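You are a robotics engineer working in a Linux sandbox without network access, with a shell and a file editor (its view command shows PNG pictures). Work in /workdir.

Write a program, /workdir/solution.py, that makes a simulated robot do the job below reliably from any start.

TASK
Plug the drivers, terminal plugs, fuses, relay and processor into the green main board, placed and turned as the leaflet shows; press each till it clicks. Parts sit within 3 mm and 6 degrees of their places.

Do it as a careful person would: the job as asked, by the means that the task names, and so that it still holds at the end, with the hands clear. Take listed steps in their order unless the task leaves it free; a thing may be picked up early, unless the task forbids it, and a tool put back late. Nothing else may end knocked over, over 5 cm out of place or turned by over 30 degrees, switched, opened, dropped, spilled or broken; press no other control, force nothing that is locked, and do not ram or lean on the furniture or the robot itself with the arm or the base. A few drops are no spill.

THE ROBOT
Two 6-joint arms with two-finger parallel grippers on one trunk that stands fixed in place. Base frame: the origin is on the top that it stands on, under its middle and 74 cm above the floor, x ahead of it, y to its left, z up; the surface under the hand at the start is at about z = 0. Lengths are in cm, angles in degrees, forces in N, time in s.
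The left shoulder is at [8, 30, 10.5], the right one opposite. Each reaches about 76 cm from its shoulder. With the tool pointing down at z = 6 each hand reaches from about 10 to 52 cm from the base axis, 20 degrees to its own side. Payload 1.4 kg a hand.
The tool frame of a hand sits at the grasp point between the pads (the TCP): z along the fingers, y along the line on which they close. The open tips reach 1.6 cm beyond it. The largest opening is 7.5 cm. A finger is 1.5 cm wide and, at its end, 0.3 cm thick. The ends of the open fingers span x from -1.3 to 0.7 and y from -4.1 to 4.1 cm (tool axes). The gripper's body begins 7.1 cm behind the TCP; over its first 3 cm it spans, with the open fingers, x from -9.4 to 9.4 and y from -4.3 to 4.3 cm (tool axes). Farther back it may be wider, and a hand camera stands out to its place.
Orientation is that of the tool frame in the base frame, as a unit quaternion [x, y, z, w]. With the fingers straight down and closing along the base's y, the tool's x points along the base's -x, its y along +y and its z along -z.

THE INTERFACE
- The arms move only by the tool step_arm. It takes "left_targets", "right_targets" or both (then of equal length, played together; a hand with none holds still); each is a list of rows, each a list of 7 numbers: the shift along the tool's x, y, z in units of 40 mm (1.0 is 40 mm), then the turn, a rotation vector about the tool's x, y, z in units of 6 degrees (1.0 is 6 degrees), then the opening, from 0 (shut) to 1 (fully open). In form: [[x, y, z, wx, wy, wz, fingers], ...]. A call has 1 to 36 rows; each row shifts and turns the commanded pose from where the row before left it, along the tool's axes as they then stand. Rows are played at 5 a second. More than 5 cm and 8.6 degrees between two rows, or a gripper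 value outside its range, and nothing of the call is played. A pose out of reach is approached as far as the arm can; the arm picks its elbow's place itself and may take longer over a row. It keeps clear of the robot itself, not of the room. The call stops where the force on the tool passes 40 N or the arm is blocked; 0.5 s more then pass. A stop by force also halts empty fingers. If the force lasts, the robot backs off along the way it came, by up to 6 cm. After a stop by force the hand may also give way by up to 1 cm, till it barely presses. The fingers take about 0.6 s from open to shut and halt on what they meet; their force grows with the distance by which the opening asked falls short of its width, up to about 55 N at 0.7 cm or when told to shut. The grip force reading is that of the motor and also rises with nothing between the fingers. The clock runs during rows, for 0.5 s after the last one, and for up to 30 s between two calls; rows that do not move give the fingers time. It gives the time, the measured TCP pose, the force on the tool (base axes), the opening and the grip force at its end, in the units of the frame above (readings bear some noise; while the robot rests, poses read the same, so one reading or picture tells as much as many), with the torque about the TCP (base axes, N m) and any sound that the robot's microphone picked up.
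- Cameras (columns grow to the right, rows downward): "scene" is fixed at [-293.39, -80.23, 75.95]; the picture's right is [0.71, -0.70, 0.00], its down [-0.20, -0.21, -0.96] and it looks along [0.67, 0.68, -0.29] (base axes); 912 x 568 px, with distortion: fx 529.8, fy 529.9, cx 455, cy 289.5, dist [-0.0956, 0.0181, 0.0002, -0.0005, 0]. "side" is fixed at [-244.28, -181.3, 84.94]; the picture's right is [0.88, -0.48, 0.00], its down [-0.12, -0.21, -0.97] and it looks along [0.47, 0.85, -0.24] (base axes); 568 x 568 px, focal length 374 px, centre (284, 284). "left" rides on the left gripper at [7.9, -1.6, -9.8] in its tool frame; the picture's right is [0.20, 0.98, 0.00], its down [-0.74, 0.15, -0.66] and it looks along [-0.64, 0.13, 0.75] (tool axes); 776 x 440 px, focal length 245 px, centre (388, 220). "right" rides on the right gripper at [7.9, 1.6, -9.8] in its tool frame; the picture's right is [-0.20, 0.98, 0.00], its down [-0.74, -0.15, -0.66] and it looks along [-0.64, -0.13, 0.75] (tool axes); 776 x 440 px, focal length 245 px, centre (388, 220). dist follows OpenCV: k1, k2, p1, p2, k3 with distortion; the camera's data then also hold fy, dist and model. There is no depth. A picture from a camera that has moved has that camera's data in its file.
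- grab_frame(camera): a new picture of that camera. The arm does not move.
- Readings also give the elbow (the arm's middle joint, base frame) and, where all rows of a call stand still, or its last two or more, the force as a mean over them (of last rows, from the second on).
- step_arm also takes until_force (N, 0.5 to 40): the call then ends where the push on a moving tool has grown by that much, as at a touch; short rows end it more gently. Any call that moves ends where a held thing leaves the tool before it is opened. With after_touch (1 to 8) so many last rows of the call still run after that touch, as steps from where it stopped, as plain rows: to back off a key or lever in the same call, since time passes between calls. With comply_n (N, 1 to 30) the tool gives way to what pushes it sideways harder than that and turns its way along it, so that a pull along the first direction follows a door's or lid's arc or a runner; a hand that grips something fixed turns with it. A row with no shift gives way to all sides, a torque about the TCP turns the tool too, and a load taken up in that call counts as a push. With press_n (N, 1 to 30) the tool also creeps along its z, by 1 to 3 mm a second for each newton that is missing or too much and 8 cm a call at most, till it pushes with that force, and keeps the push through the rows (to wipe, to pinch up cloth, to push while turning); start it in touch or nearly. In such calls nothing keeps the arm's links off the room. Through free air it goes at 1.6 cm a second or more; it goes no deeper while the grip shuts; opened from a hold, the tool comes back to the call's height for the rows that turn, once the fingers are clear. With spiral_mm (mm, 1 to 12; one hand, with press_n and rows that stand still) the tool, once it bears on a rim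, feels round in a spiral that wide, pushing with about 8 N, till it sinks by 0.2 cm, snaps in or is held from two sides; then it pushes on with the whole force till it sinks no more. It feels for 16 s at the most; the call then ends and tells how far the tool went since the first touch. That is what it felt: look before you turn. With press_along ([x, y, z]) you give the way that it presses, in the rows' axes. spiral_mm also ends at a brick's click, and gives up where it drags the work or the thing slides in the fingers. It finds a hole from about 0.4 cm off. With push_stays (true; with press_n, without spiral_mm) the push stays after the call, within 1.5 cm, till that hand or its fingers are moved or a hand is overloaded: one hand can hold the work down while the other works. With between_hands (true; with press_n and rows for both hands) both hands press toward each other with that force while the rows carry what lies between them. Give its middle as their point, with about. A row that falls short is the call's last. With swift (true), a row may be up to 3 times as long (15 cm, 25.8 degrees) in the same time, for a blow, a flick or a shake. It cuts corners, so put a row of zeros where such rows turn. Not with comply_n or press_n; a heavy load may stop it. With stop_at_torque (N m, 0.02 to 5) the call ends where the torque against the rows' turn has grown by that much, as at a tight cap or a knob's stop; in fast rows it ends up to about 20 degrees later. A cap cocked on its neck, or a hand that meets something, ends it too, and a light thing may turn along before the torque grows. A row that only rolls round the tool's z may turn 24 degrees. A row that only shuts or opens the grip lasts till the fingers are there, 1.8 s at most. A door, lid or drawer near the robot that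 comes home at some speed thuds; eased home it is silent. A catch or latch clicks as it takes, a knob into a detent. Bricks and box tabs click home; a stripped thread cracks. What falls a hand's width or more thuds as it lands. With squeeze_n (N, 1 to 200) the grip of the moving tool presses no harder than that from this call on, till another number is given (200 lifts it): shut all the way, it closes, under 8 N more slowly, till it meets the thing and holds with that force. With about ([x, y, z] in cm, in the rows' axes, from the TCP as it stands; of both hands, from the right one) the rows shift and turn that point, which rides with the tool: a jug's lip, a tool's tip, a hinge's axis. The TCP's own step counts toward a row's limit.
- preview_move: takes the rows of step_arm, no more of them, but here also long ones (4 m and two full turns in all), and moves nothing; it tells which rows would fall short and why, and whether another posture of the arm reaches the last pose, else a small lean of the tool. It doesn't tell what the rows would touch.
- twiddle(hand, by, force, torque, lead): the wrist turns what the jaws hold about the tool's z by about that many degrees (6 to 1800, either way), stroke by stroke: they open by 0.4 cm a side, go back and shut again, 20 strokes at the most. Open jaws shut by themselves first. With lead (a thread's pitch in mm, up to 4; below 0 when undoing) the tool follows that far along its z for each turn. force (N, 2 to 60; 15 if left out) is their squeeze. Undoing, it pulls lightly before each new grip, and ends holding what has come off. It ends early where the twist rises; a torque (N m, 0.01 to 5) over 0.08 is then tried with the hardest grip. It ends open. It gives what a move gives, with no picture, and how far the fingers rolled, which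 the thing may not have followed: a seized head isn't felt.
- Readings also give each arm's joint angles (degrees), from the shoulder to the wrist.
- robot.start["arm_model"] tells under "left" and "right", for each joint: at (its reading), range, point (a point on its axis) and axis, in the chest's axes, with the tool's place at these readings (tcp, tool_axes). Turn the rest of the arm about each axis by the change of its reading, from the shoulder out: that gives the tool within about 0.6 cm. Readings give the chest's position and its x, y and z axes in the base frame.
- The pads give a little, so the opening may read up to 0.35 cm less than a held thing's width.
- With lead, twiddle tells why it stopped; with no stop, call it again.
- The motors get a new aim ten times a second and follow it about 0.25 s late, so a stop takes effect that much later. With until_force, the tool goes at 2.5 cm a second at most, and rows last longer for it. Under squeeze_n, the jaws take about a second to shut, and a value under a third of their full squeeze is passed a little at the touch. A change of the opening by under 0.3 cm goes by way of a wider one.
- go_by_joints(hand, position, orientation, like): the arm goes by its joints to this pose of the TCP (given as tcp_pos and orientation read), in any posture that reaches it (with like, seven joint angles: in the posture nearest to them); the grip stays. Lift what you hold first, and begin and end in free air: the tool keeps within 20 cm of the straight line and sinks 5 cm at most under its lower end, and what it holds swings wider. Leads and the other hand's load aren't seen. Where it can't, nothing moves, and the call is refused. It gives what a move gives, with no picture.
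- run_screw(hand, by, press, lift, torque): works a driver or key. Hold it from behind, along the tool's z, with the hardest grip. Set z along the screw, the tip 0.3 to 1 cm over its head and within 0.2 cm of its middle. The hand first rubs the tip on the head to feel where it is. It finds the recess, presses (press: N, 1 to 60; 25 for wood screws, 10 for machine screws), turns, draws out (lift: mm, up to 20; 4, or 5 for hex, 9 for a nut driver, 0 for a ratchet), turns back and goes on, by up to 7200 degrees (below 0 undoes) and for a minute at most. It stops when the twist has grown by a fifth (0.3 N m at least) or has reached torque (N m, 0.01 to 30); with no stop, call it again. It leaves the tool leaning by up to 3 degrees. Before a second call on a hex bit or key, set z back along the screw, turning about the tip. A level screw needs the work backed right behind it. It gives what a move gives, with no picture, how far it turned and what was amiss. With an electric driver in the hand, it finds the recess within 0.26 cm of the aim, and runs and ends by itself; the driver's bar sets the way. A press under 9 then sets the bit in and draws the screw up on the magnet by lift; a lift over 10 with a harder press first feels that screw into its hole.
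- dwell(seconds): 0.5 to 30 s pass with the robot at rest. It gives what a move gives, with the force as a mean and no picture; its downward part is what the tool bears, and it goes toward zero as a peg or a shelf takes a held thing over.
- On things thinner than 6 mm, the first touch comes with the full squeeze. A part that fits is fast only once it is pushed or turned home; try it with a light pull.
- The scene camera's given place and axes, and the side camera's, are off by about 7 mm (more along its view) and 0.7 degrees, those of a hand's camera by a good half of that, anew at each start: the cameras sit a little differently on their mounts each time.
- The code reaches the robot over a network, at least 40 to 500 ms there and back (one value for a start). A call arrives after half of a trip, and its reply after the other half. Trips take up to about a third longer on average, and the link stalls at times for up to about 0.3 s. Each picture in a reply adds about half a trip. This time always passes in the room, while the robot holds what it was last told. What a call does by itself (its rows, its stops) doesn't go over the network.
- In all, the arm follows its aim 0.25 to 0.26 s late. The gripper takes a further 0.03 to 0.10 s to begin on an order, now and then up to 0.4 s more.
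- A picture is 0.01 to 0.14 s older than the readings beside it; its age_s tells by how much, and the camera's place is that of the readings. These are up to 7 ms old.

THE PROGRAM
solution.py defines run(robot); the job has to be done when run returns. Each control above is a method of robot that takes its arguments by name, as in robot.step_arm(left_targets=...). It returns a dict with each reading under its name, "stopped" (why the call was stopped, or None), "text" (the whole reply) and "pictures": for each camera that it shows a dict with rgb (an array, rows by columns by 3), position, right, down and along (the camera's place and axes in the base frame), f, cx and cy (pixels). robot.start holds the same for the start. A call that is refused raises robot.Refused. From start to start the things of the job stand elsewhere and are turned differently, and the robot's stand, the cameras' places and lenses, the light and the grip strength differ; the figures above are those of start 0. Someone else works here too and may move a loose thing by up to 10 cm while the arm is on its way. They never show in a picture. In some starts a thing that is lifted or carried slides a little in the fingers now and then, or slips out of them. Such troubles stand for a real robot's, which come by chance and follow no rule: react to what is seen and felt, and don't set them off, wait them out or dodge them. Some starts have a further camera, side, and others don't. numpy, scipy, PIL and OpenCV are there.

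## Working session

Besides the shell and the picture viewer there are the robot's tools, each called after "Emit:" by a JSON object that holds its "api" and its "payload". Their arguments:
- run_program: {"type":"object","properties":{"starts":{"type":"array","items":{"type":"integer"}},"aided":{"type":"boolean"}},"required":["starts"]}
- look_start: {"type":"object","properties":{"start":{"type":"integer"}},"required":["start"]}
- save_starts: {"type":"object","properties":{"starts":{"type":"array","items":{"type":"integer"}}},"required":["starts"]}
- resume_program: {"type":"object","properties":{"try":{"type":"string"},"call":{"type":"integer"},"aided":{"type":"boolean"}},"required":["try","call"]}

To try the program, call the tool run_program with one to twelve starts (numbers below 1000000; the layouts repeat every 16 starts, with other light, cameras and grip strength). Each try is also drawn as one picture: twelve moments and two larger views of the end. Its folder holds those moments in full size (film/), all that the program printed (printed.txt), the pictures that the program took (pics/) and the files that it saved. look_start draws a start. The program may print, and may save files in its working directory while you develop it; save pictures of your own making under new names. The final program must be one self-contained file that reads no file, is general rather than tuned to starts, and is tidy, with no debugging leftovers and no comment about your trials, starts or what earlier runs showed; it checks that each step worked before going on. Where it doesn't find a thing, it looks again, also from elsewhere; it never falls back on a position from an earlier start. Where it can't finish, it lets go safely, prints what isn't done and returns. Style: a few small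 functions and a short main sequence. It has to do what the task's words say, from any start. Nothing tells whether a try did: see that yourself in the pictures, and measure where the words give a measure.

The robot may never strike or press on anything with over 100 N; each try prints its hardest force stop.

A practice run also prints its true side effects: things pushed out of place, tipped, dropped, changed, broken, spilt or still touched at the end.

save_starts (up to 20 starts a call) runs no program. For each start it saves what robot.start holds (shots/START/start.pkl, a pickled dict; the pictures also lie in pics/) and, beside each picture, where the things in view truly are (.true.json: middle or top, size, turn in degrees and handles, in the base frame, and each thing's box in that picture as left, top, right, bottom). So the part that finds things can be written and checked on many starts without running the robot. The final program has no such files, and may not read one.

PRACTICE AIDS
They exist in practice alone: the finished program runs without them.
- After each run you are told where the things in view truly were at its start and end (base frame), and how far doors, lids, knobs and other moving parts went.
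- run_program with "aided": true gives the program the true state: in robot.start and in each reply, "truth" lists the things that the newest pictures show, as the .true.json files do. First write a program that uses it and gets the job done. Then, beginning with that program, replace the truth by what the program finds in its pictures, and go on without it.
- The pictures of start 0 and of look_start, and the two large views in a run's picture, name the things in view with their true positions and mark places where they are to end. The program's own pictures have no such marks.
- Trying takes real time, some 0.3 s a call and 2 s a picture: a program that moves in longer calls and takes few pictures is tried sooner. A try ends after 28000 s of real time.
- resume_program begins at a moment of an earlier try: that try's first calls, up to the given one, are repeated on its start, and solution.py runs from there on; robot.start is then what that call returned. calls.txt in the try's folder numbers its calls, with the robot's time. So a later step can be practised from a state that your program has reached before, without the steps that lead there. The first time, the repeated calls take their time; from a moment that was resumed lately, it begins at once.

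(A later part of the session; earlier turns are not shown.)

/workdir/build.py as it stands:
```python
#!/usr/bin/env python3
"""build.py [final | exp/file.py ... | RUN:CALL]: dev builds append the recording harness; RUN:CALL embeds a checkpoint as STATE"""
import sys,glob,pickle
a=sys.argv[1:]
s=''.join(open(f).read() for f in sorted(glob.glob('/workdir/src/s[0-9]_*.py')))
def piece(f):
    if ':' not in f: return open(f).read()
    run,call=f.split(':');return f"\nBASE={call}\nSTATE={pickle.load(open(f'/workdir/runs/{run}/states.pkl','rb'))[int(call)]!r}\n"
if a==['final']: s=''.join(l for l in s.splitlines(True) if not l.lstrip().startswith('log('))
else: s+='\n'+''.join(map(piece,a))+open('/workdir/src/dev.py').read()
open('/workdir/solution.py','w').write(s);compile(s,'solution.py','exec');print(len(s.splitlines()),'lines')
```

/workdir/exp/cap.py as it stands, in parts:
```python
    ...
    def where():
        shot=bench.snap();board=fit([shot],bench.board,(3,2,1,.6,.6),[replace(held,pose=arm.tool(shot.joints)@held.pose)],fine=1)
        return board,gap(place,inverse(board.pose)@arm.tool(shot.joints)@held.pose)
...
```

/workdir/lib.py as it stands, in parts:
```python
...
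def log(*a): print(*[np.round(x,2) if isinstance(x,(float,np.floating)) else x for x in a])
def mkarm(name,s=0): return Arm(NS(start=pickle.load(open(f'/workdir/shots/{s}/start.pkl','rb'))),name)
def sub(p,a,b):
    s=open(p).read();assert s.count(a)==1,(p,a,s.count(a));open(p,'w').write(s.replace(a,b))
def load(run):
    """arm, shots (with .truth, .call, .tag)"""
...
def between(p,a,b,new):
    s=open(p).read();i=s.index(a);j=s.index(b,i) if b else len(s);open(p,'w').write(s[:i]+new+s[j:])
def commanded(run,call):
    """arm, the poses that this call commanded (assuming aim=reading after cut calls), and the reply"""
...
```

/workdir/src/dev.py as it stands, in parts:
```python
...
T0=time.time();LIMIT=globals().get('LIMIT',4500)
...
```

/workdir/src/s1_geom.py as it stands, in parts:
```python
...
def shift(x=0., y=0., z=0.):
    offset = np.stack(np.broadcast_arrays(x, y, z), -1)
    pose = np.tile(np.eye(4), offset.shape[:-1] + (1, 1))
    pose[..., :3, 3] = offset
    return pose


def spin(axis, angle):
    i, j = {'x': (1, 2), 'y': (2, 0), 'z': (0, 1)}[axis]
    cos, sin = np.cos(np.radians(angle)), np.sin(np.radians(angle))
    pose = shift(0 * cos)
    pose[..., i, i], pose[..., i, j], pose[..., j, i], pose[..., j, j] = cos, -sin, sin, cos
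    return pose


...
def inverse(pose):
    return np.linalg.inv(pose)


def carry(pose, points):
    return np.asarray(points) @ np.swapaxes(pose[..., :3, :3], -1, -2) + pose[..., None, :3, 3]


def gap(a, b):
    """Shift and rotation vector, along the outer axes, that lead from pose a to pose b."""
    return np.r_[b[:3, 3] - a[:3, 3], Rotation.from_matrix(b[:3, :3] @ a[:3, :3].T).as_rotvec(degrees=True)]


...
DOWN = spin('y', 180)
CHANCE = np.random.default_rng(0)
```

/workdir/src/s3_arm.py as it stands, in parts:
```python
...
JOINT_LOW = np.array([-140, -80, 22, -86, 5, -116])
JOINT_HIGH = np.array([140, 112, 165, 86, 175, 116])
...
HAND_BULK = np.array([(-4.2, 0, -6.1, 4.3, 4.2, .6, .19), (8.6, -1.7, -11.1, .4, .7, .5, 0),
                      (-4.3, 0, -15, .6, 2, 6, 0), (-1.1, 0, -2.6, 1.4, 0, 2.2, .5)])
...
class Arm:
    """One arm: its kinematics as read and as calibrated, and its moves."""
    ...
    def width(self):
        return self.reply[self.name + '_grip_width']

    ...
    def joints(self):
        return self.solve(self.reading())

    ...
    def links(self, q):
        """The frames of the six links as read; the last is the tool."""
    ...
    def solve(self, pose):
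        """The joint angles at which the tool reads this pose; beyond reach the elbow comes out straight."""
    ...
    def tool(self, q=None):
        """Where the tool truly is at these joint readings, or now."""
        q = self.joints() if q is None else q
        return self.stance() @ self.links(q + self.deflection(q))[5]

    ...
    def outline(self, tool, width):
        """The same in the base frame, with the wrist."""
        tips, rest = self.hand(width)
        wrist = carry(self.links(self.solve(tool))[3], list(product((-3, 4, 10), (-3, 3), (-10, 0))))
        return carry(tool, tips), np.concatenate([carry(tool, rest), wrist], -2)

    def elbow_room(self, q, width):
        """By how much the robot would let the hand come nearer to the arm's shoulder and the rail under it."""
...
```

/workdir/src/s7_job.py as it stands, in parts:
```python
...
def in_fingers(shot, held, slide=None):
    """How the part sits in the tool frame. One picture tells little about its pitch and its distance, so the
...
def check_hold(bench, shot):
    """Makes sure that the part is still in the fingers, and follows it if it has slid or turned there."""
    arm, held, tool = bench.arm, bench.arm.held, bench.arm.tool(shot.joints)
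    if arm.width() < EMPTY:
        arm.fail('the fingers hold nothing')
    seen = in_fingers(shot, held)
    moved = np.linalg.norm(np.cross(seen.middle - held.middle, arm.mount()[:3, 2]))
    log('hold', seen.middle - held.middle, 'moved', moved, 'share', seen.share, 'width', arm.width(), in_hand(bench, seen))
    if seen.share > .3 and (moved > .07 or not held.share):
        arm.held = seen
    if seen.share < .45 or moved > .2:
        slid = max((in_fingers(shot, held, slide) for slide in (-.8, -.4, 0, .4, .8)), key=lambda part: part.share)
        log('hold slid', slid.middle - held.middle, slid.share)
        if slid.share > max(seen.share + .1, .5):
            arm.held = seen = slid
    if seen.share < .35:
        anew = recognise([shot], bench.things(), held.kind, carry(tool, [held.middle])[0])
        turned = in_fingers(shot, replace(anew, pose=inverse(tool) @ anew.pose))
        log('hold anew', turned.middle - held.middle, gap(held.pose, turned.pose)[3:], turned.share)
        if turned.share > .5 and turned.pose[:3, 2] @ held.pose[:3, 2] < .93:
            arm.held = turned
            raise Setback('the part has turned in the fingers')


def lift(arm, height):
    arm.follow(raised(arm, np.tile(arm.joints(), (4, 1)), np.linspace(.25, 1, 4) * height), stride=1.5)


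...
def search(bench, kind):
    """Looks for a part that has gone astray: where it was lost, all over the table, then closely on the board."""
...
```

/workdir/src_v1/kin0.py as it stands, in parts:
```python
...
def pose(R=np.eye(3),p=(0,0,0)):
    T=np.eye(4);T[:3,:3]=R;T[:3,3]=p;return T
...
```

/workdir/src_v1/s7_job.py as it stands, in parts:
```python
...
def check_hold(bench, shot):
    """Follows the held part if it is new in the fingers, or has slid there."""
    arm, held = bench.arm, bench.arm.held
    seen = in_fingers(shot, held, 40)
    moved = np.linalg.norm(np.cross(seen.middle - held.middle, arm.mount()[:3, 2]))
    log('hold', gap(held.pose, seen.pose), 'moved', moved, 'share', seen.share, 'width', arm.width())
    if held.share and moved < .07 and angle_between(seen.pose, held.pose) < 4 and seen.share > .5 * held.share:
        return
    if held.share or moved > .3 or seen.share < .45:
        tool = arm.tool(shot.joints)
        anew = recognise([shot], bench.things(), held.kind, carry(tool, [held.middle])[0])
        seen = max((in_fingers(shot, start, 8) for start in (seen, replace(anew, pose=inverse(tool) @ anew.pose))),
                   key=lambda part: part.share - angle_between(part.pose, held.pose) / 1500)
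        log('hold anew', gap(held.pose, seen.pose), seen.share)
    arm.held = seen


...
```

View /workdir/pics/a.png

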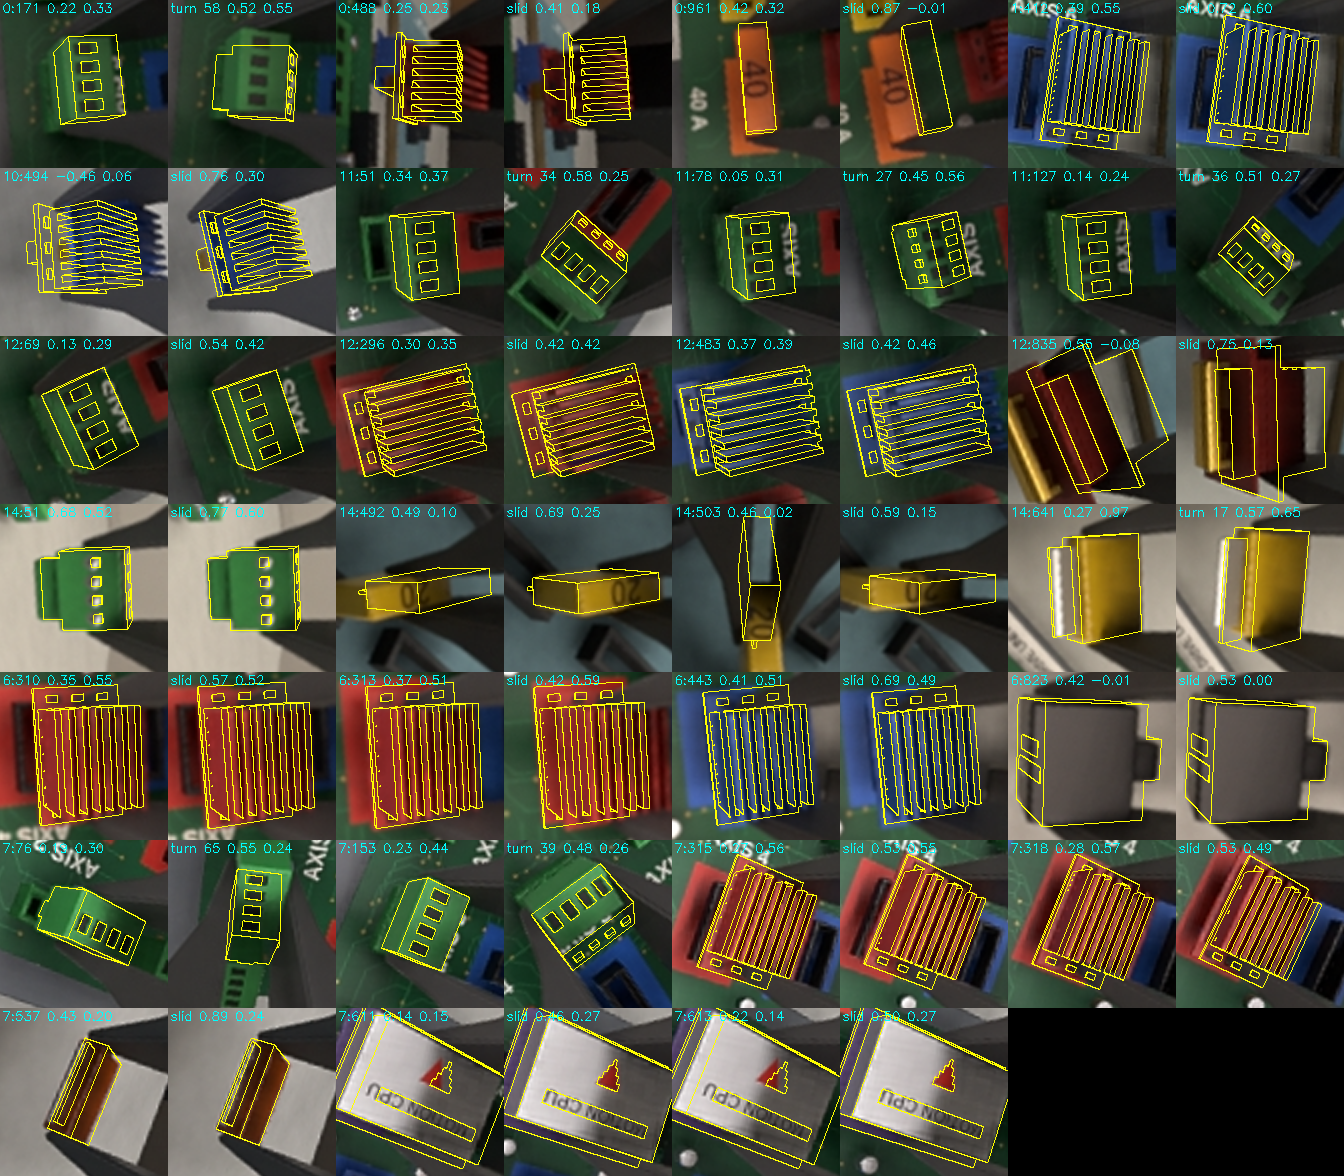

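```bash
cd /workdir && export OMP_NUM_THREADS=1 && python3 - <<'E'
from lib import *
between('src/s7_job.py',"    if seen.share < .45 or moved > .2:","\n\ndef lift","""    if seen.share < .45 or moved > .2:
        slid = max((in_fingers(shot, held, slide) for slide in (-.8, -.4, 0, .4, .8)), key=merit)
        log('hold slid', slid.middle - held.middle, slid.share, slid.cover - seen.cover)
        if slid.share > max(seen.share + .1, .45) and slid.cover > seen.cover - .05:
            arm.held = slid
""")
sub('src/s7_job.py',"follows it if it has slid or turned there","follows it if it has slid there")
sub('src/s7_job.py',"arm, held, tool = bench.arm, bench.arm.held, bench.arm.tool(shot.joints)","arm, held = bench.arm, bench.arm.held")
for run in ('027_12','027_11','027_14','027_6'):
    L=open(f"runs/{run.replace('_','_start')}/log.txt").read();prev=0
    for c,row,why in re.findall(r'\[(\d+)\] SAYS .*out of reach.*?row (\d+) \(row \d+: ([^;]*)',L):
        c,row=int(c),int(row)
        if row>1 and c-prev>1:
            arm,P,r=commanded(run,c);q=arm.solve(P[row]);w=arm.width()
            print(run,c,f'{row}/{len(P)-1}',why[-12:],q.round(),'w',w,'room',arm.elbow_room(arm.solve(P[row-1:row+1]),w).round(1),'tcp',(P[row][:3,3]-arm.foot*[1,1,0]).round(),'end',arm.elbow_room(arm.solve(P[-1]),w).round(1))
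        prev=c
E
```

```text
027_12 310 10/10 robot's body [ 11.  -8. 136.  76.  99. -16.] w 4.6 room [2.6 0.5] tcp [ 8. -2.  6.] end 0.5
027_12 317 10/14 robot's body [  8.  -9. 132.  77.  96.  -0.] w 4.62 room [2.5 2. ] tcp [ 9. -1.  7.] end 0.7
027_12 324 9/9 robot's body [-38. -17. 137.  74.  90.  21.] w 4.71 room [2.3 0.5] tcp [ 8. -4.  6.] end 0.5
027_12 331 7/7 robot's body [ 16.   5. 133.  77. 101. -14.] w 4.73 room [2.6 1.3] tcp [ 9. -2.  6.] end 1.3
027_12 338 13/14 robot's body [-50.   0. 130.  85.  93.  66.] w 0.01 room [3.8 2.6] tcp [ 8. -5.  7.] end 1.4
027_12 345 8/21 robot's body [  9. -17. 133.  73.  86.  -7.] w 0.0 room [3.1 3.1] tcp [11.  2.  7.] end 1.5
027_12 352 11/11 robot's body [-35. -19. 136.  86.  73. -93.] w 0.05 room [ 2.1 -0.1] tcp [ 8. -4.  7.] end -0.1
027_12 359 8/22 robot's body [  7. -18. 133.  73.  86.  -4.] w 0.02 room [3.1 3.2] tcp [11.  2.  7.] end 1.5
027_12 366 17/17 robot's body [ 13.   0. 133.  86.  90. -77.] w 0.0 room [2.5 1.4] tcp [ 9. -2.  6.] end 1.4
027_12 373 11/11 robot's body [ -3. -22. 138.  86. 111. 102.] w 0.02 room [ 1.6 -0.5] tcp [ 9. -2.  7.] end -0.5
027_12 380 20/20 robot's body [-47.   3. 132.  81.  89.  36.] w 0.02 room [4.4 1.6] tcp [ 7. -4.  6.] end 1.6
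027_12 388 2/4 robot's body [-45.  -2. 136.  75.  74. -36.] w 0.0 room [1.7 1.7] tcp [ 7. -4.  5.] end 1.2
027_12 395 9/24 robot's body [  5. -18. 133.  73.  87.  -7.] w 0.0 room [2.9 2.9] tcp [10.  1.  7.] end 0.7
027_12 402 18/18 robot's body [ 22.  -1. 135.  86.  93. -80.] w 0.0 room [2.  0.7] tcp [ 9. -2.  6.] end 0.7
027_12 409 14/14 robot's body [-51.  -8. 136.  86.  94.  85.] w 0.0 room [2.7 0.6] tcp [ 7. -4.  6.] end 0.6
027_12 416 11/11 robot's body [ -34.  -21.  137.   86.   73. -103.] w 0.0 room [ 1.9 -0.2] tcp [ 8. -4.  7.] end -0.2
027_12 423 11/11 robot's body [ -2.  -7. 133.  86. 112.  83.] w 0.03 room [2.5 0.8] tcp [ 8. -2.  7.] end 0.8
027_12 430 13/14 robot's body [-33.  -7. 130.  86.  73. -83.] w 0.02 room [3.3 2.2] tcp [ 9. -5.  7.] end 1.1
027_12 443 9/23 robot's body [-28. -24. 132.  67.  81. -10.] w 7.43 room [2.2 2.2] tcp [13. -5.  8.] end 5.2
027_12 448 9/23 robot's body [-28. -24. 132.  67.  81. -10.] w 7.43 room [2.2 2.2] tcp [13. -5.  8.] end 5.2
027_12 455 12/12 robot's body [-44.   9. 129.  78.  86.   9.] w 5.43 room [2.6 0.9] tcp [ 8. -5.  6.] end 0.9
027_12 462 10/25 robot's body [-55. -32. 134.  73.  93. -10.] w 0.0 room [3.1 2.8] tcp [  5. -10.  10.] end 0.8
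027_12 465 3/9 robot's body [-51. -29. 133.  67.  91.   0.] w 7.52 room [2.4 2.2] tcp [  9. -11.   9.] end 4.1
027_12 732 9/9 robot's body [-46.   8. 130.  78.  84.   9.] w 5.82 room [2.5 0.7] tcp [ 8. -5.  6.] end 0.7
027_12 739 11/17 robot's body [-45. -23. 134.  73.  82. -22.] w 4.8 room [2.7 2.7] tcp [ 8. -7.  8.] end 0.9
027_12 746 9/9 robot's body [-38. -13. 136.  72.  91.  17.] w 5.7 room [2.7 1. ] tcp [ 8. -5.  6.] end 1.0
027_12 753 19/19 robot's body [-46.  -8. 134.  85.  94.  99.] w 4.09 room [2.1 0.7] tcp [ 9. -4.  6.] end 0.7
027_12 760 11/11 robot's body [-41.   2. 131.  84.  71. -77.] w 4.13 room [1.9 1.3] tcp [ 8. -5.  6.] end 1.3
027_12 767 9/23 robot's body [-10. -18. 133.  72.  87.  -4.] w 0.0 room [2.9 3.1] tcp [11. -1.  7.] end 1.8
027_12 774 15/15 robot's body [ 10.  -1. 133.  86.  91. -76.] w 0.01 room [3.3 1.9] tcp [ 9. -3.  7.] end 1.9
027_12 781 12/12 robot's body [-51.   6. 130.  85.  92.  57.] w 0.0 room [3.6 2. ] tcp [ 8. -5.  7.] end 2.0
027_12 788 10/10 robot's body [ -28.  -23.  136.   86.   76. -106.] w 0.01 room [4.2 0.4] tcp [ 8. -5.  7.] end 0.4
027_12 795 11/11 robot's body [ -6. -21. 136.  86. 112. 102.] w 0.0 room [3.7 0.1] tcp [ 9. -3.  7.] end 0.1
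027_12 810 11/18 robot's body [-37. -24. 134.  66.  87. -18.] w 5.71 room [1.9 1.6] tcp [11. -9.  8.] end 1.7
027_11 221 3/4 robot's body [104.  43.  79.  67. 130. -72.] w 2.45 room [26.  25.9] tcp [ 4. 42.  5.] end 25.8
027_11 314 4/30 robot's body [115.  -9. 109.  86. 109. -51.] w 1.98 room [11.6 11.8] tcp [ 0. 20. 17.] end 13.7
027_14 693 20/24 robot's body [98. -8. 96. 58. 85. 53.] w 7.52 room [23.2 22.4] tcp [-10.  32.  22.] end 18.6
027_14 700 20/23 robot's body [96. -3. 92. 60. 70. 43.] w 7.52 room [23.6 23.7] tcp [-12.  32.  23.] end 21.4
027_14 707 19/24 robot's body [ 92. -20. 116.  31.  76.  34.] w 7.52 room [17.9 18.7] tcp [-8. 34. 22.] end 18.2
027_14 714 23/29 robot's body [96. 21. 48. 84. 80. 42.] w 7.52 room [32.7 31.9] tcp [-10.  39.  28.] end 27.9
027_6 936 20/26 robot's body [110.  29.  62.  84. 125. -36.] w 2.81 room [25.9 27.3] tcp [-2. 39. 19.] end 28.7
027_6 959 28/28 robot's body [104.  42.  77.  70. 130. -68.] w 2.75 room [28. 26.] tcp [ 4. 42.  7.] end 26.0
```

```bash
cd /workdir && ls runs/027_start14/film | tail -4; python3 -c "
import cv2,glob
F=sorted(glob.glob('runs/027_start11/film/*'))
a=cv2.imread('runs/027_start11/film.png');print(a.shape,F[-3:])
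b=cv2.imread('runs/027_start14/film.png');h=a.shape[0]
import numpy as np
cv2.imwrite('pics/a.png',np.vstack([a[int(h*.58):],b[int(h*.58):]]))"
```

```text
08_1692s.png
09_2096s.png
10_2453s.png
11_3008s.png
(1000, 1280, 3) ['runs/027_start11/film/09_2260s.png', 'runs/027_start11/film/10_2778s.png', 'runs/027_start11/film/11_3144s.png']
```

View /workdir/pics/a.png

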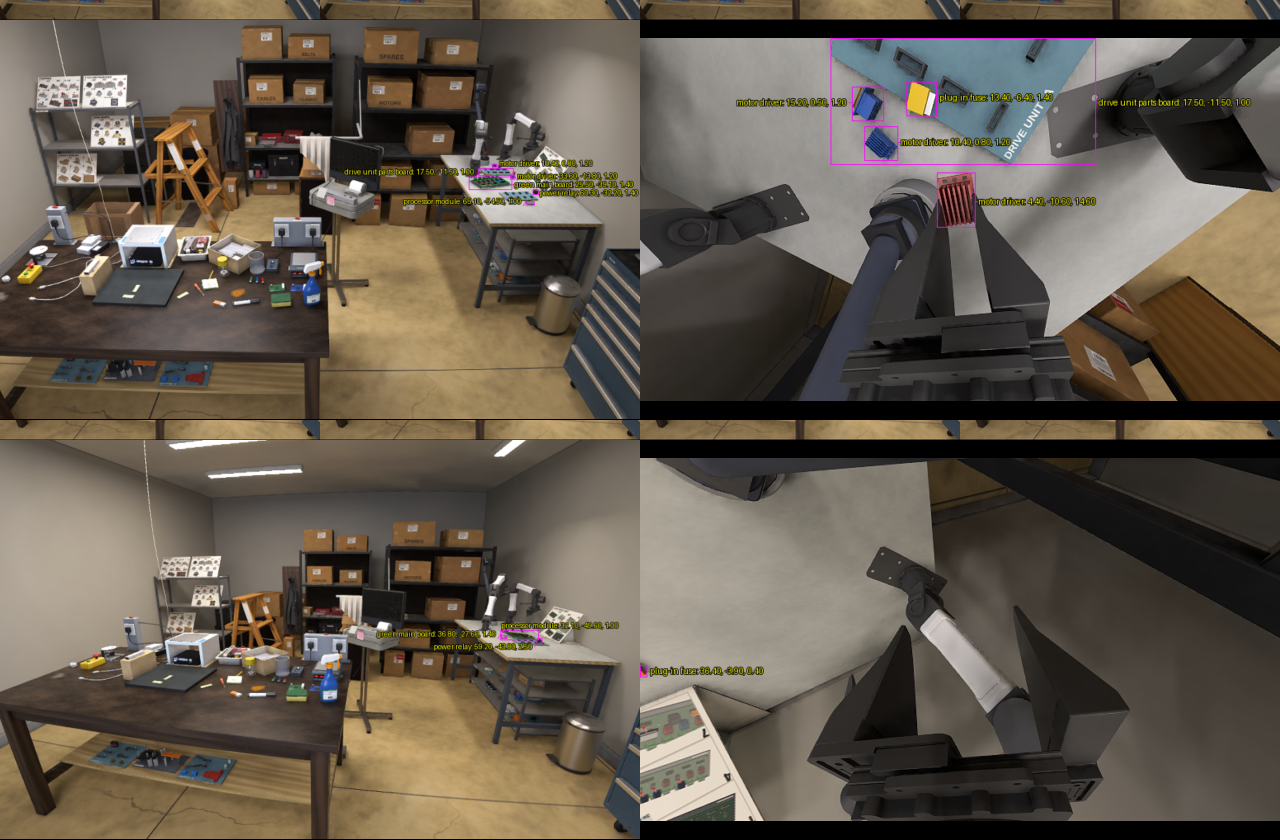

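```bash
cd /workdir && ls -t exp/*.py | head -12; ls -t *.py | head -30; find runs -name 'prev*.pkl' -o -name 'self*.pkl' | head; grep -l preview_move exp/*.py; grep -l HAND_BULK *.py; grep -l "prev" *.py
```

```text
exp/wedge.py
exp/self.py
exp/limit.py
exp/order.py
exp/lim.py
exp/cap.py
exp/ins1.py
exp/survey.py
exp/collect.py
exp/p5.py
exp/p4.py
exp/p3.py
t22.py
t21.py
replay.py
t20.py
solution.py
fake.py
sm.py
t3.py
fz2.py
fz.py
drift.py
t2.py
t.py
sc2.py
sc.py
lib.py
e.py
t9.py
slip.py
t10.py
lg.py
pv.py
t8.py
build.py
t5.py
t7.py
t6.py
t4.py
cal.py
pm.py
runs/020_start12/prev.pkl
runs/009_start0/prev.pkl
runs/015_start2/prev.pkl
exp/p1.py
exp/p5.py
exp/self.py
solution.py
drift.py
lib.py
sc.py
t.py
t2.py
```

```bash
cd /workdir && cat exp/self.py sc.py sc2.py; python3 -c "
import pickle
d=pickle.load(open('runs/020_start12/prev.pkl','rb'));print(len(d));print(str(d[3])[:1500])"; cat runs/020_start12/printed.txt
```

```text
LIMIT=700
def run(robot):
    A=[Arm(robot,n) for n in('left','right')];out=[]
    while time.time()-T0<600:
        rows={};PP={}
        for a in A:
            while True:
                t=spin('z',CHANCE.uniform(0,360))
                pose=shift(*a.foot[:2])@spin('z',a.side*CHANCE.uniform(-20,50))@shift(np.arange(45,0,-.25),CHANCE.uniform(-18,18),CHANCE.uniform(1,14))@t@spin('y',65*CHANCE.uniform()**.6)@inverse(t)@spin('z',CHANCE.uniform(0,360))@DOWN
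                p=pose[CHANCE.integers(40,100)];q=a.solve(p);way=spin('z',-a.side*q[0])[:3,0]
                pose=shift(*np.outer(way,-np.arange(-10,30,.25)))@p;q=a.solve(pose);ok=((q>JOINT_LOW+1)&(q<JOINT_HIGH-1)).all(1)&(np.abs(q[:,0]+20)<45);room=a.elbow_room(q,7.5)
                i=np.argmax(room<4.5)
                if i and ok[i:i+12].all() and i+30<len(q) and room[i:i+30][ok[i:i+30]].min()<2.5 and a.outline(pose[i],5.)[1][:,2].min()>-1: break
            P=[a.aim,shift(*way*8+[0,0,3])@pose[i],*pose[i:i+30],shift(*way*4)@pose[i]];w=CHANCE.uniform(0,1);PP[a.name]=(pose[i:i+30],w*7.5)
            rows[a.name+'_targets']=[np.r_[gap(np.eye(4),inverse(s)@e)/[4,4,4,6,6,6],w].tolist() for s,e in zip(P,P[1:])]
        try: out.append((PP,robot.robot.preview_move(**rows)['text']))
        except robot.Refused as e: out.append((PP,'REFUSED '+str(e)))
    pickle.dump(out,open('prev.pkl','wb'));print(len(out))
from lib import *
from collections import Counter
A={h:mkarm(h) for h in('left','right')};D=[];why=Counter()
for PP,text in pickle.load(open('runs/020_start12/prev.pkl','rb')):
    for h,(P,w) in PP.items():
        l=[x for x in text.splitlines() if x.startswith(h)];a=A[h];q=a.solve(P)
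        m=re.search(r'\(row (\d+): ([^;]*)',l[0]) if l else None
        why[(h,re.sub(r'\d','',m[2])[:30] if m else (l[0][:30] if l else text[:40]),bool(m) and int(m[1])>3)]+=1
        if not l: continue
        if not m: D.append((h,q[-1],w,0));continue
        k=int(m[1])-2
        if 1<k<30: D.append((h,q[k-2],w,int('body' in m[2])))
Q={h:np.array([d[1] for d in D if d[0]==h]) for h in A};W={h:np.array([d[2] for d in D if d[0]==h]) for h in A};H={h:np.array([d[3] for d in D if d[0]==h])>0 for h in A}
if __name__=='__main__':
    print(why)
    import matplotlib
from lib import *
from sc import A,D
M=np.diag([1,-1,1,1.]);TB=[];T0=[];T1=[];H=np.array([d[3] for d in D])>0;QQ=np.array([d[1] for d in D])
for h,q,w,_ in D:
    a=A[h];F=a.links(q);m=M if h=='right' else np.eye(4)
    TB.append(m@shift(*-a.foot)@F[5]@m);T0.append(m@inverse(F[0])@F[5]@m);T1.append(m@inverse(F[1])@F[5]@m)
TB,T0,T1=map(np.array,(TB,T0,T1))
def sd(p,lo,hi): return np.linalg.norm(p-np.clip(p,lo,hi),axis=-1)
def model(v,parts=False):
    P=np.concatenate([carry(inverse(T0),[(v[0],0,v[1])]),carry(inverse(TB),[(v[3],v[5]-y,v[6]) for y in np.arange(0,30,2)])],1)
    R=np.r_[v[2],[v[4]]*15]
    B=v[7:].reshape(-1,6)
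    d=np.stack([sd(P,b[:3],b[3:])-R for b in B],1)
    return d if parts else d.min((1,2))
v0=np.r_[2,0,5.5,1,4.3,7,-6, -9.5,-4.5,-9,1,4.5,-5.5, 7,-3,-12,10,0,-10, -7,-2.6,-21,-2,2.6,-9, -2,-4,-5,.6,4,1.5]
f=lambda v:np.r_[np.where(H,model(v)-.12,np.minimum(model(v),0)),.05*(v-v0)]
r=least_squares(f,v0,loss='cauchy',f_scale=.3);v=r.x
e=model(r.x);print(round(r.cost,1),np.percentile(e[H],[0,1,10,50,90,99,100]),e[~H].min(),flush=True)
print(v[:7]);d=model(v,True)[H];k=d.reshape(len(d),-1).argmin(1);print(np.c_[v[7:].reshape(-1,6),np.bincount(k,minlength=d[0].size).reshape(4,-1)])
o=np.flatnonzero((e>1)&H);print(len(o));a=A['left']
for i in o[::3]:
    p=carry(TB[i],np.vstack(a.hand(7.5)))+a.foot;print(D[i][0][0],QQ[i].round(),round(e[i],1),'minx',p[p[:,0].argmin()].round(1),'miny',p[p[:,1].argmin()].round(1),'minz',p[:,2].min().round(1))
873
({'left': (array([[[-0.72071959,  0.57039214,  0.39397473, 19.24923335],
        [ 0.63797455,  0.76808691,  0.05505434, 42.64101823],
        [-0.27120427,  0.29102458, -0.91747095,  5.10726609],
        [ 0.        ,  0.        ,  0.        ,  1.        ]],

       [[-0.72071959,  0.57039214,  0.39397473, 19.06372446],
        [ 0.63797455,  0.76808691,  0.05505434, 42.47342809],
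        [-0.27120427,  0.29102458, -0.91747095,  5.10726609],
        [ 0.        ,  0.        ,  0.        ,  1.        ]],

       [[-0.72071959,  0.57039214,  0.39397473, 18.87821557],
        [ 0.63797455,  0.76808691,  0.05505434, 42.30583796],
        [-0.27120427,  0.29102458, -0.91747095,  5.10726609],
        [ 0.        ,  0.        ,  0.        ,  1.        ]],

       [[-0.72071959,  0.57039214,  0.39397473, 18.69270669],
        [ 0.63797455,  0.76808691,  0.05505434, 42.13824782],
        [-0.27120427,  0.29102458, -0.91747095,  5.10726609],
        [ 0.        ,  0.        ,  0.        ,  1.        ]],

       [[-0.72071959,  0.57039214,  0.39397473, 18.5071978 ],
        [ 0.63797455,  0.76808691,  0.05505434, 41.97065769],
        [-0.27120427,  0.29102458, -0.91747095,  5.10726609],
        [ 0.        ,  0.        ,  0.        ,  1.        ]],

       [[-0.72071959,  0.57039214,  0.39397473, 18.32168892],
        [ 0.63797455,  0.76808691,  0.05505434, 41.80306755],
        [-0.27120427,  0.29102458, -0.91747095,  5.10726609],
        [ 0.        ,  0.        ,  0.        ,  1.  
873
real 600 s, cpu 26 s
```

```bash
cd /workdir && cat > exp/self2.py <<'E'

LIMIT=700
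def post(a,q):
    F=a.links(q);p=np.concatenate([*a.outline(F[5],5.),carry(F[2],[(x,0,6) for x in range(0,25,3)])],-2);return np.linalg.norm(p[...,:2],axis=-1).min(-1),p[...,2].min(-1)
def run(robot):
    A=[Arm(robot,n) for n in('left','right')];out=[]
    while time.time()-T0<420:
        rows={};PP={}
        for n,a in enumerate(A):
            near=(len(out)+n)%2
            while True:
                t=spin('z',CHANCE.uniform(0,360));R=t@spin('y',60*CHANCE.uniform()**.6)@inverse(t)@spin('z',CHANCE.uniform(0,360))@DOWN
                if near:
                    way=spin('z',-a.side*CHANCE.uniform(-60,90))[:3,0];pose=shift(*a.foot[:2],CHANCE.uniform(5,22))@shift(*np.outer(way,np.arange(35,0,-.3)))@R
                    q=a.solve(pose);room=a.elbow_room(q,7.5)-7.5
                else:
                    way=spin('z',a.side*CHANCE.uniform(-50,100))[:3,0];pose=shift(z=1+26*CHANCE.uniform()**2)@shift(*np.outer(way,np.arange(35,0,-.3)))@R
                    q=a.solve(pose);room=post(a,q)[0]-11
                ok=((q>JOINT_LOW+1)&(q<JOINT_HIGH-1)).all(1);i=np.argmax(room<0)
                if i and i+30<len(q) and ok[i:i+24].all() and post(a,q[i])[1]>-1: break
            P=[a.aim,shift(10,0,3)@pose[i],*pose[i:i+30],shift(*way*4)@pose[i]];w=CHANCE.uniform(0,1);PP[a.name]=(pose[i:i+30],w*7.5)
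            rows[a.name+'_targets']=[np.r_[gap(np.eye(4),inverse(s)@e)/[4,4,4,6,6,6],w].tolist() for s,e in zip(P,P[1:])]
        try: out.append((PP,robot.robot.preview_move(**rows)['text']))
        except robot.Refused as e: out.append((PP,'REFUSED '+str(e)))
    pickle.dump(out,open('prev.pkl','wb'));print(len(out))
E
./build.py exp/self2.py; python3 -c "
import pickle
d=pickle.load(open('runs/020_start12/prev.pkl','rb'));print(d[3][1]);print([x[1] for x in d if 'body' not in x[1]][0])"
```

```text
1727 lines
left hand would fall short: row 17, 18, 19, 20, 21, 22, 23, 24, 25, 26, 27, 28, 29, 30, 31 (row 17: the arm would meet the robot's body; short by 0.4 cm and 0.0 degrees; another posture of the arm reaches the last pose)
every row is in reach
```

Emit:
{"api": "run_program", "payload": {"starts": [12], "aided": true}}

```text
start 12: the program ran to its end; ended at 291 s after 619 calls; force stops 0; side effects: none; picture: runs/028_start12/film.png
truly, at the start (base frame, cm): green main board middle [32.1, -36.4, 1.4], turned 52.0 degrees; motor driver middle [45.3, -14.8, 1.2], turned 123.0 degrees; terminal plug middle [59.5, -27.3, 1.3], turned -32.0 degrees; terminal plug middle [39.9, -58.0, 1.3], turned -32.0 degrees; terminal plug middle [53.2, -22.5, 1.3], turned 134.0 degrees; terminal plug middle [50.1, -19.0, 1.3], turned -5.0 degrees; terminal plug middle [69.8, -50.3, 1.3], turned -134.0 degrees; power relay middle [64.2, -53.9, 1.6], turned -93.0 degrees; processor module middle [43.8, -62.7, 1.0], turned 47.0 degrees; drive unit parts board middle [53.5, -44.5, 1.0], turned -43.0 degrees; drive unit parts board middle [17.5, -11.5, 1.0], turned -45.0 degrees
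truly, at the end (base frame, cm): green main board middle [32.1, -36.4, 1.4], turned 52.0 degrees; motor driver middle [45.3, -14.8, 1.2], turned 123.0 degrees; terminal plug middle [59.5, -27.3, 1.3], turned -32.0 degrees; terminal plug middle [39.9, -58.0, 1.3], turned -32.0 degrees; terminal plug middle [53.2, -22.5, 1.3], turned 134.0 degrees; terminal plug middle [50.1, -19.0, 1.3], turned -5.0 degrees; terminal plug middle [69.8, -50.3, 1.3], turned -134.0 degrees; power relay middle [64.2, -53.9, 1.6], turned -93.0 degrees; processor module middle [43.8, -62.7, 1.0], turned 47.0 degrees; drive unit parts board middle [53.5, -44.5, 1.0], turned -43.0 degrees; drive unit parts board middle [17.5, -11.5, 1.0], turned -45.0 degrees
619
real 421 s, cpu 11 s
```

```bash
cd /workdir && export OMP_NUM_THREADS=1 && cat > sc.py <<'E'
from lib import *
A={h:mkarm(h) for h in('left','right')};D=[];why=Counter()
for run in ('020','028'):
  for PP,text in pickle.load(open(f'runs/{run}_start12/prev.pkl','rb')):
    for h,(P,w) in PP.items():
        l=[x for x in re.split(r'\n|(?<=\)); ',text) if x.startswith(h)];a=A[h];q=a.solve(P)
        m=re.search(r'\(row (\d+): ([^;]*)',l[0]) if l else None
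        why[(run,h,re.sub(r'\d','',m[2])[:30] if m else (l[0][:30] if l else text[:10]),bool(m) and int(m[1])>3)]+=1
        if not l:
            if 'every' in text: D.append((h,q[-1],w,0,run))
            continue
        if not m: continue
        k=int(m[1])-2
        if 1<k<30: D.append((h,q[k-2],w,int('body' in m[2]),run))
if __name__=='__main__':
    for k,v in sorted(why.items()): print(k,v)
    for run in('020','028'):
        e=np.array([A[h].elbow_room(q,7.5) for h,q,w,H,r in D if H and r==run]);print(run,np.histogram(e,[-9,-1,0,1,2,3,4,6,9,50])[0])
E
python3 sc.py
```

```text
('020', 'left', 'every row ', False) 81
('020', 'left', 'joint  at its end ( is at the ', False) 58
('020', 'left', 'joint  at its end ( is at the ', True) 7
('020', 'left', 'right hand', False) 182
('020', 'left', "the arm would meet the robot's", False) 1
('020', 'left', "the arm would meet the robot's", True) 544
('020', 'right', 'every row ', False) 81
('020', 'right', 'joint  at its end ( is at the ', False) 105
('020', 'right', 'joint  at its end ( is at the ', True) 9
('020', 'right', 'left hand ', False) 164
('020', 'right', "the arm would meet the robot's", True) 514
('028', 'left', 'every row ', False) 90
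('028', 'left', 'joint  at its end ( is at the ', False) 123
('028', 'left', 'joint  at its end ( is at the ', True) 15
('028', 'left', 'joint ,  at its end ( is at th', False) 4
('028', 'left', 'joint ,  at its end ( is at th', True) 1
('028', 'left', 'right hand', False) 140
('028', 'left', 'the arm would meet the other a', False) 47
('028', 'left', 'the arm would meet the other a', True) 17
('028', 'left', "the arm would meet the robot's", False) 52
('028', 'left', "the arm would meet the robot's", True) 130
('028', 'right', 'every row ', False) 90
('028', 'right', 'joint  at its end ( is at the ', False) 127
('028', 'right', 'joint  at its end ( is at the ', True) 7
('028', 'right', 'joint ,  at its end ( is at th', False) 1
('028', 'right', 'left hand ', False) 135
('028', 'right', 'the arm would meet the other a', False) 66
('028', 'right', 'the arm would meet the other a', True) 10
('028', 'right', "the arm would meet the robot's", False) 71
('028', 'right', "the arm would meet the robot's", True) 112
020 [  1 547 506   4   0   0   0   0   0]
028 [ 0 40 88 16  7  6 23 21 34]
```

```bash
cd /workdir && export OMP_NUM_THREADS=1 && cat > sc3.py <<'E'
from sc import *
def boxd(a,q,pts,w=7.5):
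    b=carry(inverse(a.links(q)[5]),pts);sizes=HAND_BULK[:,3:6]+w*HAND_BULK[:,6:]*[0,1,0]
    return np.linalg.norm(np.maximum(np.abs(b[:,None]*[1,a.side,1]-HAND_BULK[:,:3])-sizes,0),axis=-1)
Z=np.array([(0,0,z) for z in range(0,60,1)],float)
def wrist(a,q,k):
    P=carry(inverse(a.links(q)[k]),Z);return P[np.linalg.norm(P-[3,0,-5],axis=1).argmin()]*[1,a.side,1]
rows=[]
for h,q,w,H,r in D:
    a=A[h];e=a.elbow_room(q,7.5)
    if r=='028' and H and e>1.5:
        d=boxd(a,q,Z);F=a.links(q)
        if np.linalg.norm(F[5][:2,3])<24 and abs(F[5][1,3])<22 and e>2.5: rows.append((d.min(),d.min(0).argmin(),d.min(1).argmin(),*wrist(a,q,3),e))
        else:
            U=carry(F[1],[(0,0,z) for z in range(27)]);d=boxd(a,q,U);print('near',h[0],q.round(),round(e,1),'upper',d.min().round(1),'box',d.min(0).argmin(),'at',d.min(1).argmin())
rows=np.array(rows)
for k in range(4):
    r=rows[rows[:,1]==k];r=r[r[:,0].argsort()];print('box',k,' '.join(f'{x[0]:.1f}@{x[2]:.0f}' for x in r))
print(rows[rows[:,0]>7.5][:,[0,3,4,5]].round(1))
for run,c,row in (('027_12',345,8),('027_12',443,9),('027_12',462,10),('027_12',338,13),('027_12',781,12),('027_12',739,11)):
    a,P,r=commanded(run,c);q=a.solve(P[row-1:row+1]);print(c,[boxd(a,x,carry(a.links(x)[1],[(0,0,z) for z in range(0,27,3)])).min(1).round(1)[:5] for x in q],a.elbow_room(q,7.5),a.elbow_room(a.joints(),a.width()))
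E
python3 sc3.py
```

```text
near l [ -6. -22. 129.  81.  99.   1.] 1.9 upper 4.6 box 1 at 11
near r [ 57. -22. 139.  55. 126. -13.] 1.5 upper 6.0 box 1 at 5
near l [-22. -10. 135.  74.  77. -35.] 1.8 upper 5.6 box 1 at 7
near r [ -2. -22. 142.  69. 139.  -9.] 1.8 upper 4.4 box 1 at 8
near l [ 54. -19. 132.  74.  98.  -9.] 1.9 upper 4.2 box 1 at 8
near r [ 35. -16. 133.  69.  85. -19.] 2.3 upper 4.7 box 1 at 7
near l [ 32. -31. 133.  75. 128.  -5.] 3.1 upper 4.7 box 1 at 9
near r [-73. -22. 131.  73.  76.  -9.] 2.0 upper 4.6 box 1 at 8
near l [-31.   6. 143.  70.  42.  -4.] 1.7 upper 4.4 box 1 at 9
near l [-29. -15. 131.  76.  68. -25.] 3.3 upper 4.3 box 1 at 8
near l [ 60.  -4. 136.  71. 120. -10.] 2.2 upper 4.6 box 1 at 8
near l [-26.  -7. 133.  81.  48. -12.] 2.7 upper 4.5 box 1 at 11
near l [ 55. -45. 137.  81. 140.  -6.] 2.1 upper 4.6 box 1 at 12
near l [ 64.  10. 133.  65. 130.  -2.] 2.2 upper 5.5 box 1 at 6
near l [-18.  -9. 136.  71. 105. -18.] 2.0 upper 5.0 box 1 at 8
near r [  8.  -9. 139.  65.  40. -12.] 1.6 upper 4.4 box 1 at 6
near r [ 38.   1. 151.  54. 146. -19.] 2.0 upper 5.5 box 1 at 6
near r [-82.  -8. 133.  79.  48. -12.] 3.3 upper 4.7 box 1 at 11
near l [ 90.  11. 136.  50. 144. -62.] 5.8 upper 15.6 box 0 at 2
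near r [ 18. -13. 131.  78.  86. -13.] 2.0 upper 4.1 box 1 at 10
box 0 3.4@15 3.5@19 3.6@16 3.7@11 4.0@11 4.1@8 4.1@10 4.2@10 4.2@12 4.4@9 4.4@9 4.5@7 4.6@7 4.7@9 4.7@8 4.8@9 4.8@12 4.8@13 4.9@10 5.0@7 5.1@15 5.2@9 5.2@15 5.2@11 5.3@12 5.4@10 5.4@9 5.5@6 5.6@8 5.8@9 5.9@7 5.9@14 6.2@6 6.2@6 6.9@4
box 1 4.1@6 4.2@7 4.3@9 4.5@7 4.5@6 5.0@14 5.4@15 5.4@18 6.0@6 6.2@4 6.2@3 6.3@6 6.3@5 6.4@5
box 2 3.6@20 4.5@22 4.7@22
box 3 3.0@12 3.1@13 3.2@15 3.7@12 4.0@10 4.3@10 4.6@10 4.9@8 4.9@8 5.0@9 5.2@9 5.7@2 6.1@4 6.2@4 6.3@3 6.3@6 6.3@6 6.4@3 6.4@3 6.4@6 6.6@5 6.6@4 6.6@6 6.9@4 6.9@6 7.0@4 7.1@6 7.1@6
[]
345 [array([8.8, 6.4, 4.7, 4.7, 6. ]), array([8.8, 6.5, 4.5, 4.1, 5.4])] [3.08 3.12] 2.9712840228128288
443 [array([7.9, 6. , 5.2, 5.9, 7.5]), array([7.9, 5.9, 5. , 5.6, 7.2])] [2.21 2.21] 1.9761195914081506
462 [array([8.2, 6.4, 4.7, 4.6, 5.9]), array([8.2, 6.1, 4.1, 3.8, 5.2])] [2.53 2.54] 3.0933030769852943
338 [array([ 6.4,  7.4,  7.7,  8.8, 10.5]), array([5.2, 6.5, 6.7, 8.1, 9.9])] [ 0.73 -0.5 ] 3.175420430183183
781 [array([ 6.1,  7. ,  7.5,  8.6, 10.2]), array([4.6, 5.9, 6.3, 7.7, 9.6])] [ 0.42 -1.11] 3.3074284799098437
739 [array([8.2, 6.4, 5.3, 5.8, 7.2]), array([8.4, 6. , 4.4, 4.5, 5.9])] [2.45 2.68] 2.7066661111524786
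```

```bash
cd /workdir && export OMP_NUM_THREADS=1 && cat > sc2.py <<'E'
from sc import *
M=np.diag([1,-1,1,1.]);TB=[];T0=[];T1=[];H=np.array([d[3] for d in D])>0;QQ=np.array([d[1] for d in D]);RUN=np.array([d[4] for d in D])
for h,q,*_ in D:
    a=A[h];F=a.links(q);m=M if h=='right' else np.eye(4)
    TB.append(m@inverse(F[5])@m);T0.append(m@inverse(F[5])@F[1]@m)
TB,T0=map(np.array,(TB,T0))
def model(v):
    P=np.concatenate([carry(T0,[(0,0,0)]+[(v[0],0,z) for z in(6,9,12,15)]),carry(TB,[(v[1],30+y,4.5) for y in np.linspace(-7.7,7.7,7)]+[(0,0,v[2])]+[(0,0,z) for z in range(8,48,3)])],1)
    R=np.r_[v[3],[v[4]]*4,[v[5]]*7,v[6],[v[7]]*14]
    B=v[8:].reshape(-1,6)
    return np.stack([np.linalg.norm(np.maximum(np.abs(P-b[:3])-b[3:],0),axis=-1)-R for b in B],1).min((1,2))
B=HAND_BULK[:,:6].copy();B[:,4]+=7.5*HAND_BULK[:,6]
v0=np.r_[0,7.3,3,5.7,4.5,3.9,6.4,4.5,B.ravel()]
f=lambda v:np.r_[np.where(H,model(v)-.12,np.minimum(model(v),0))*np.where(RUN=='028',1.7,1),.1*(v-v0)]
for v in (v0,least_squares(f,v0,loss='soft_l1',f_scale=.4).x.round(1)):
    e=model(v);print([np.percentile(e[H&(RUN==r)],[0,1,10,50,90,99,100]) for r in('020','028')],e[~H].min());print(v[:8]);print(v[8:].reshape(-1,6))
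E
python3 sc2.py
```

```text
[array([-1.52, -0.67, -0.31, -0.01,  0.29,  0.66,  1.15]), array([-1.46, -1.23, -0.39,  0.09,  0.63,  1.18,  1.52])] -2.657367406665438
[0.  7.3 3.  5.7 4.5 3.9 6.4 4.5]
[[ -4.2    0.    -6.1    4.3    5.62   0.6 ]
 [  8.6   -1.7  -11.1    0.4    0.7    0.5 ]
 [ -4.3    0.   -15.     0.6    2.     6.  ]
 [ -1.1    0.    -2.6    1.4    3.75   2.2 ]]
[array([-1.33, -0.47, -0.17,  0.13,  0.41,  0.86,  1.28]), array([-1.15, -1.03, -0.19,  0.21,  0.6 ,  1.12,  1.69])] -1.079444644304293
[-0.3  7.1  3.8  5.7  4.9  4.   6.2  2.3]
[[ -4.2   0.   -6.2   4.2   5.5   0.5]
 [  8.7  -1.7 -11.2   0.2   0.6   0.4]
 [ -5.1   0.1 -15.3   1.5   1.8   6.3]
 [ -0.5  -0.   -2.1   0.5   3.8   2.7]]
```

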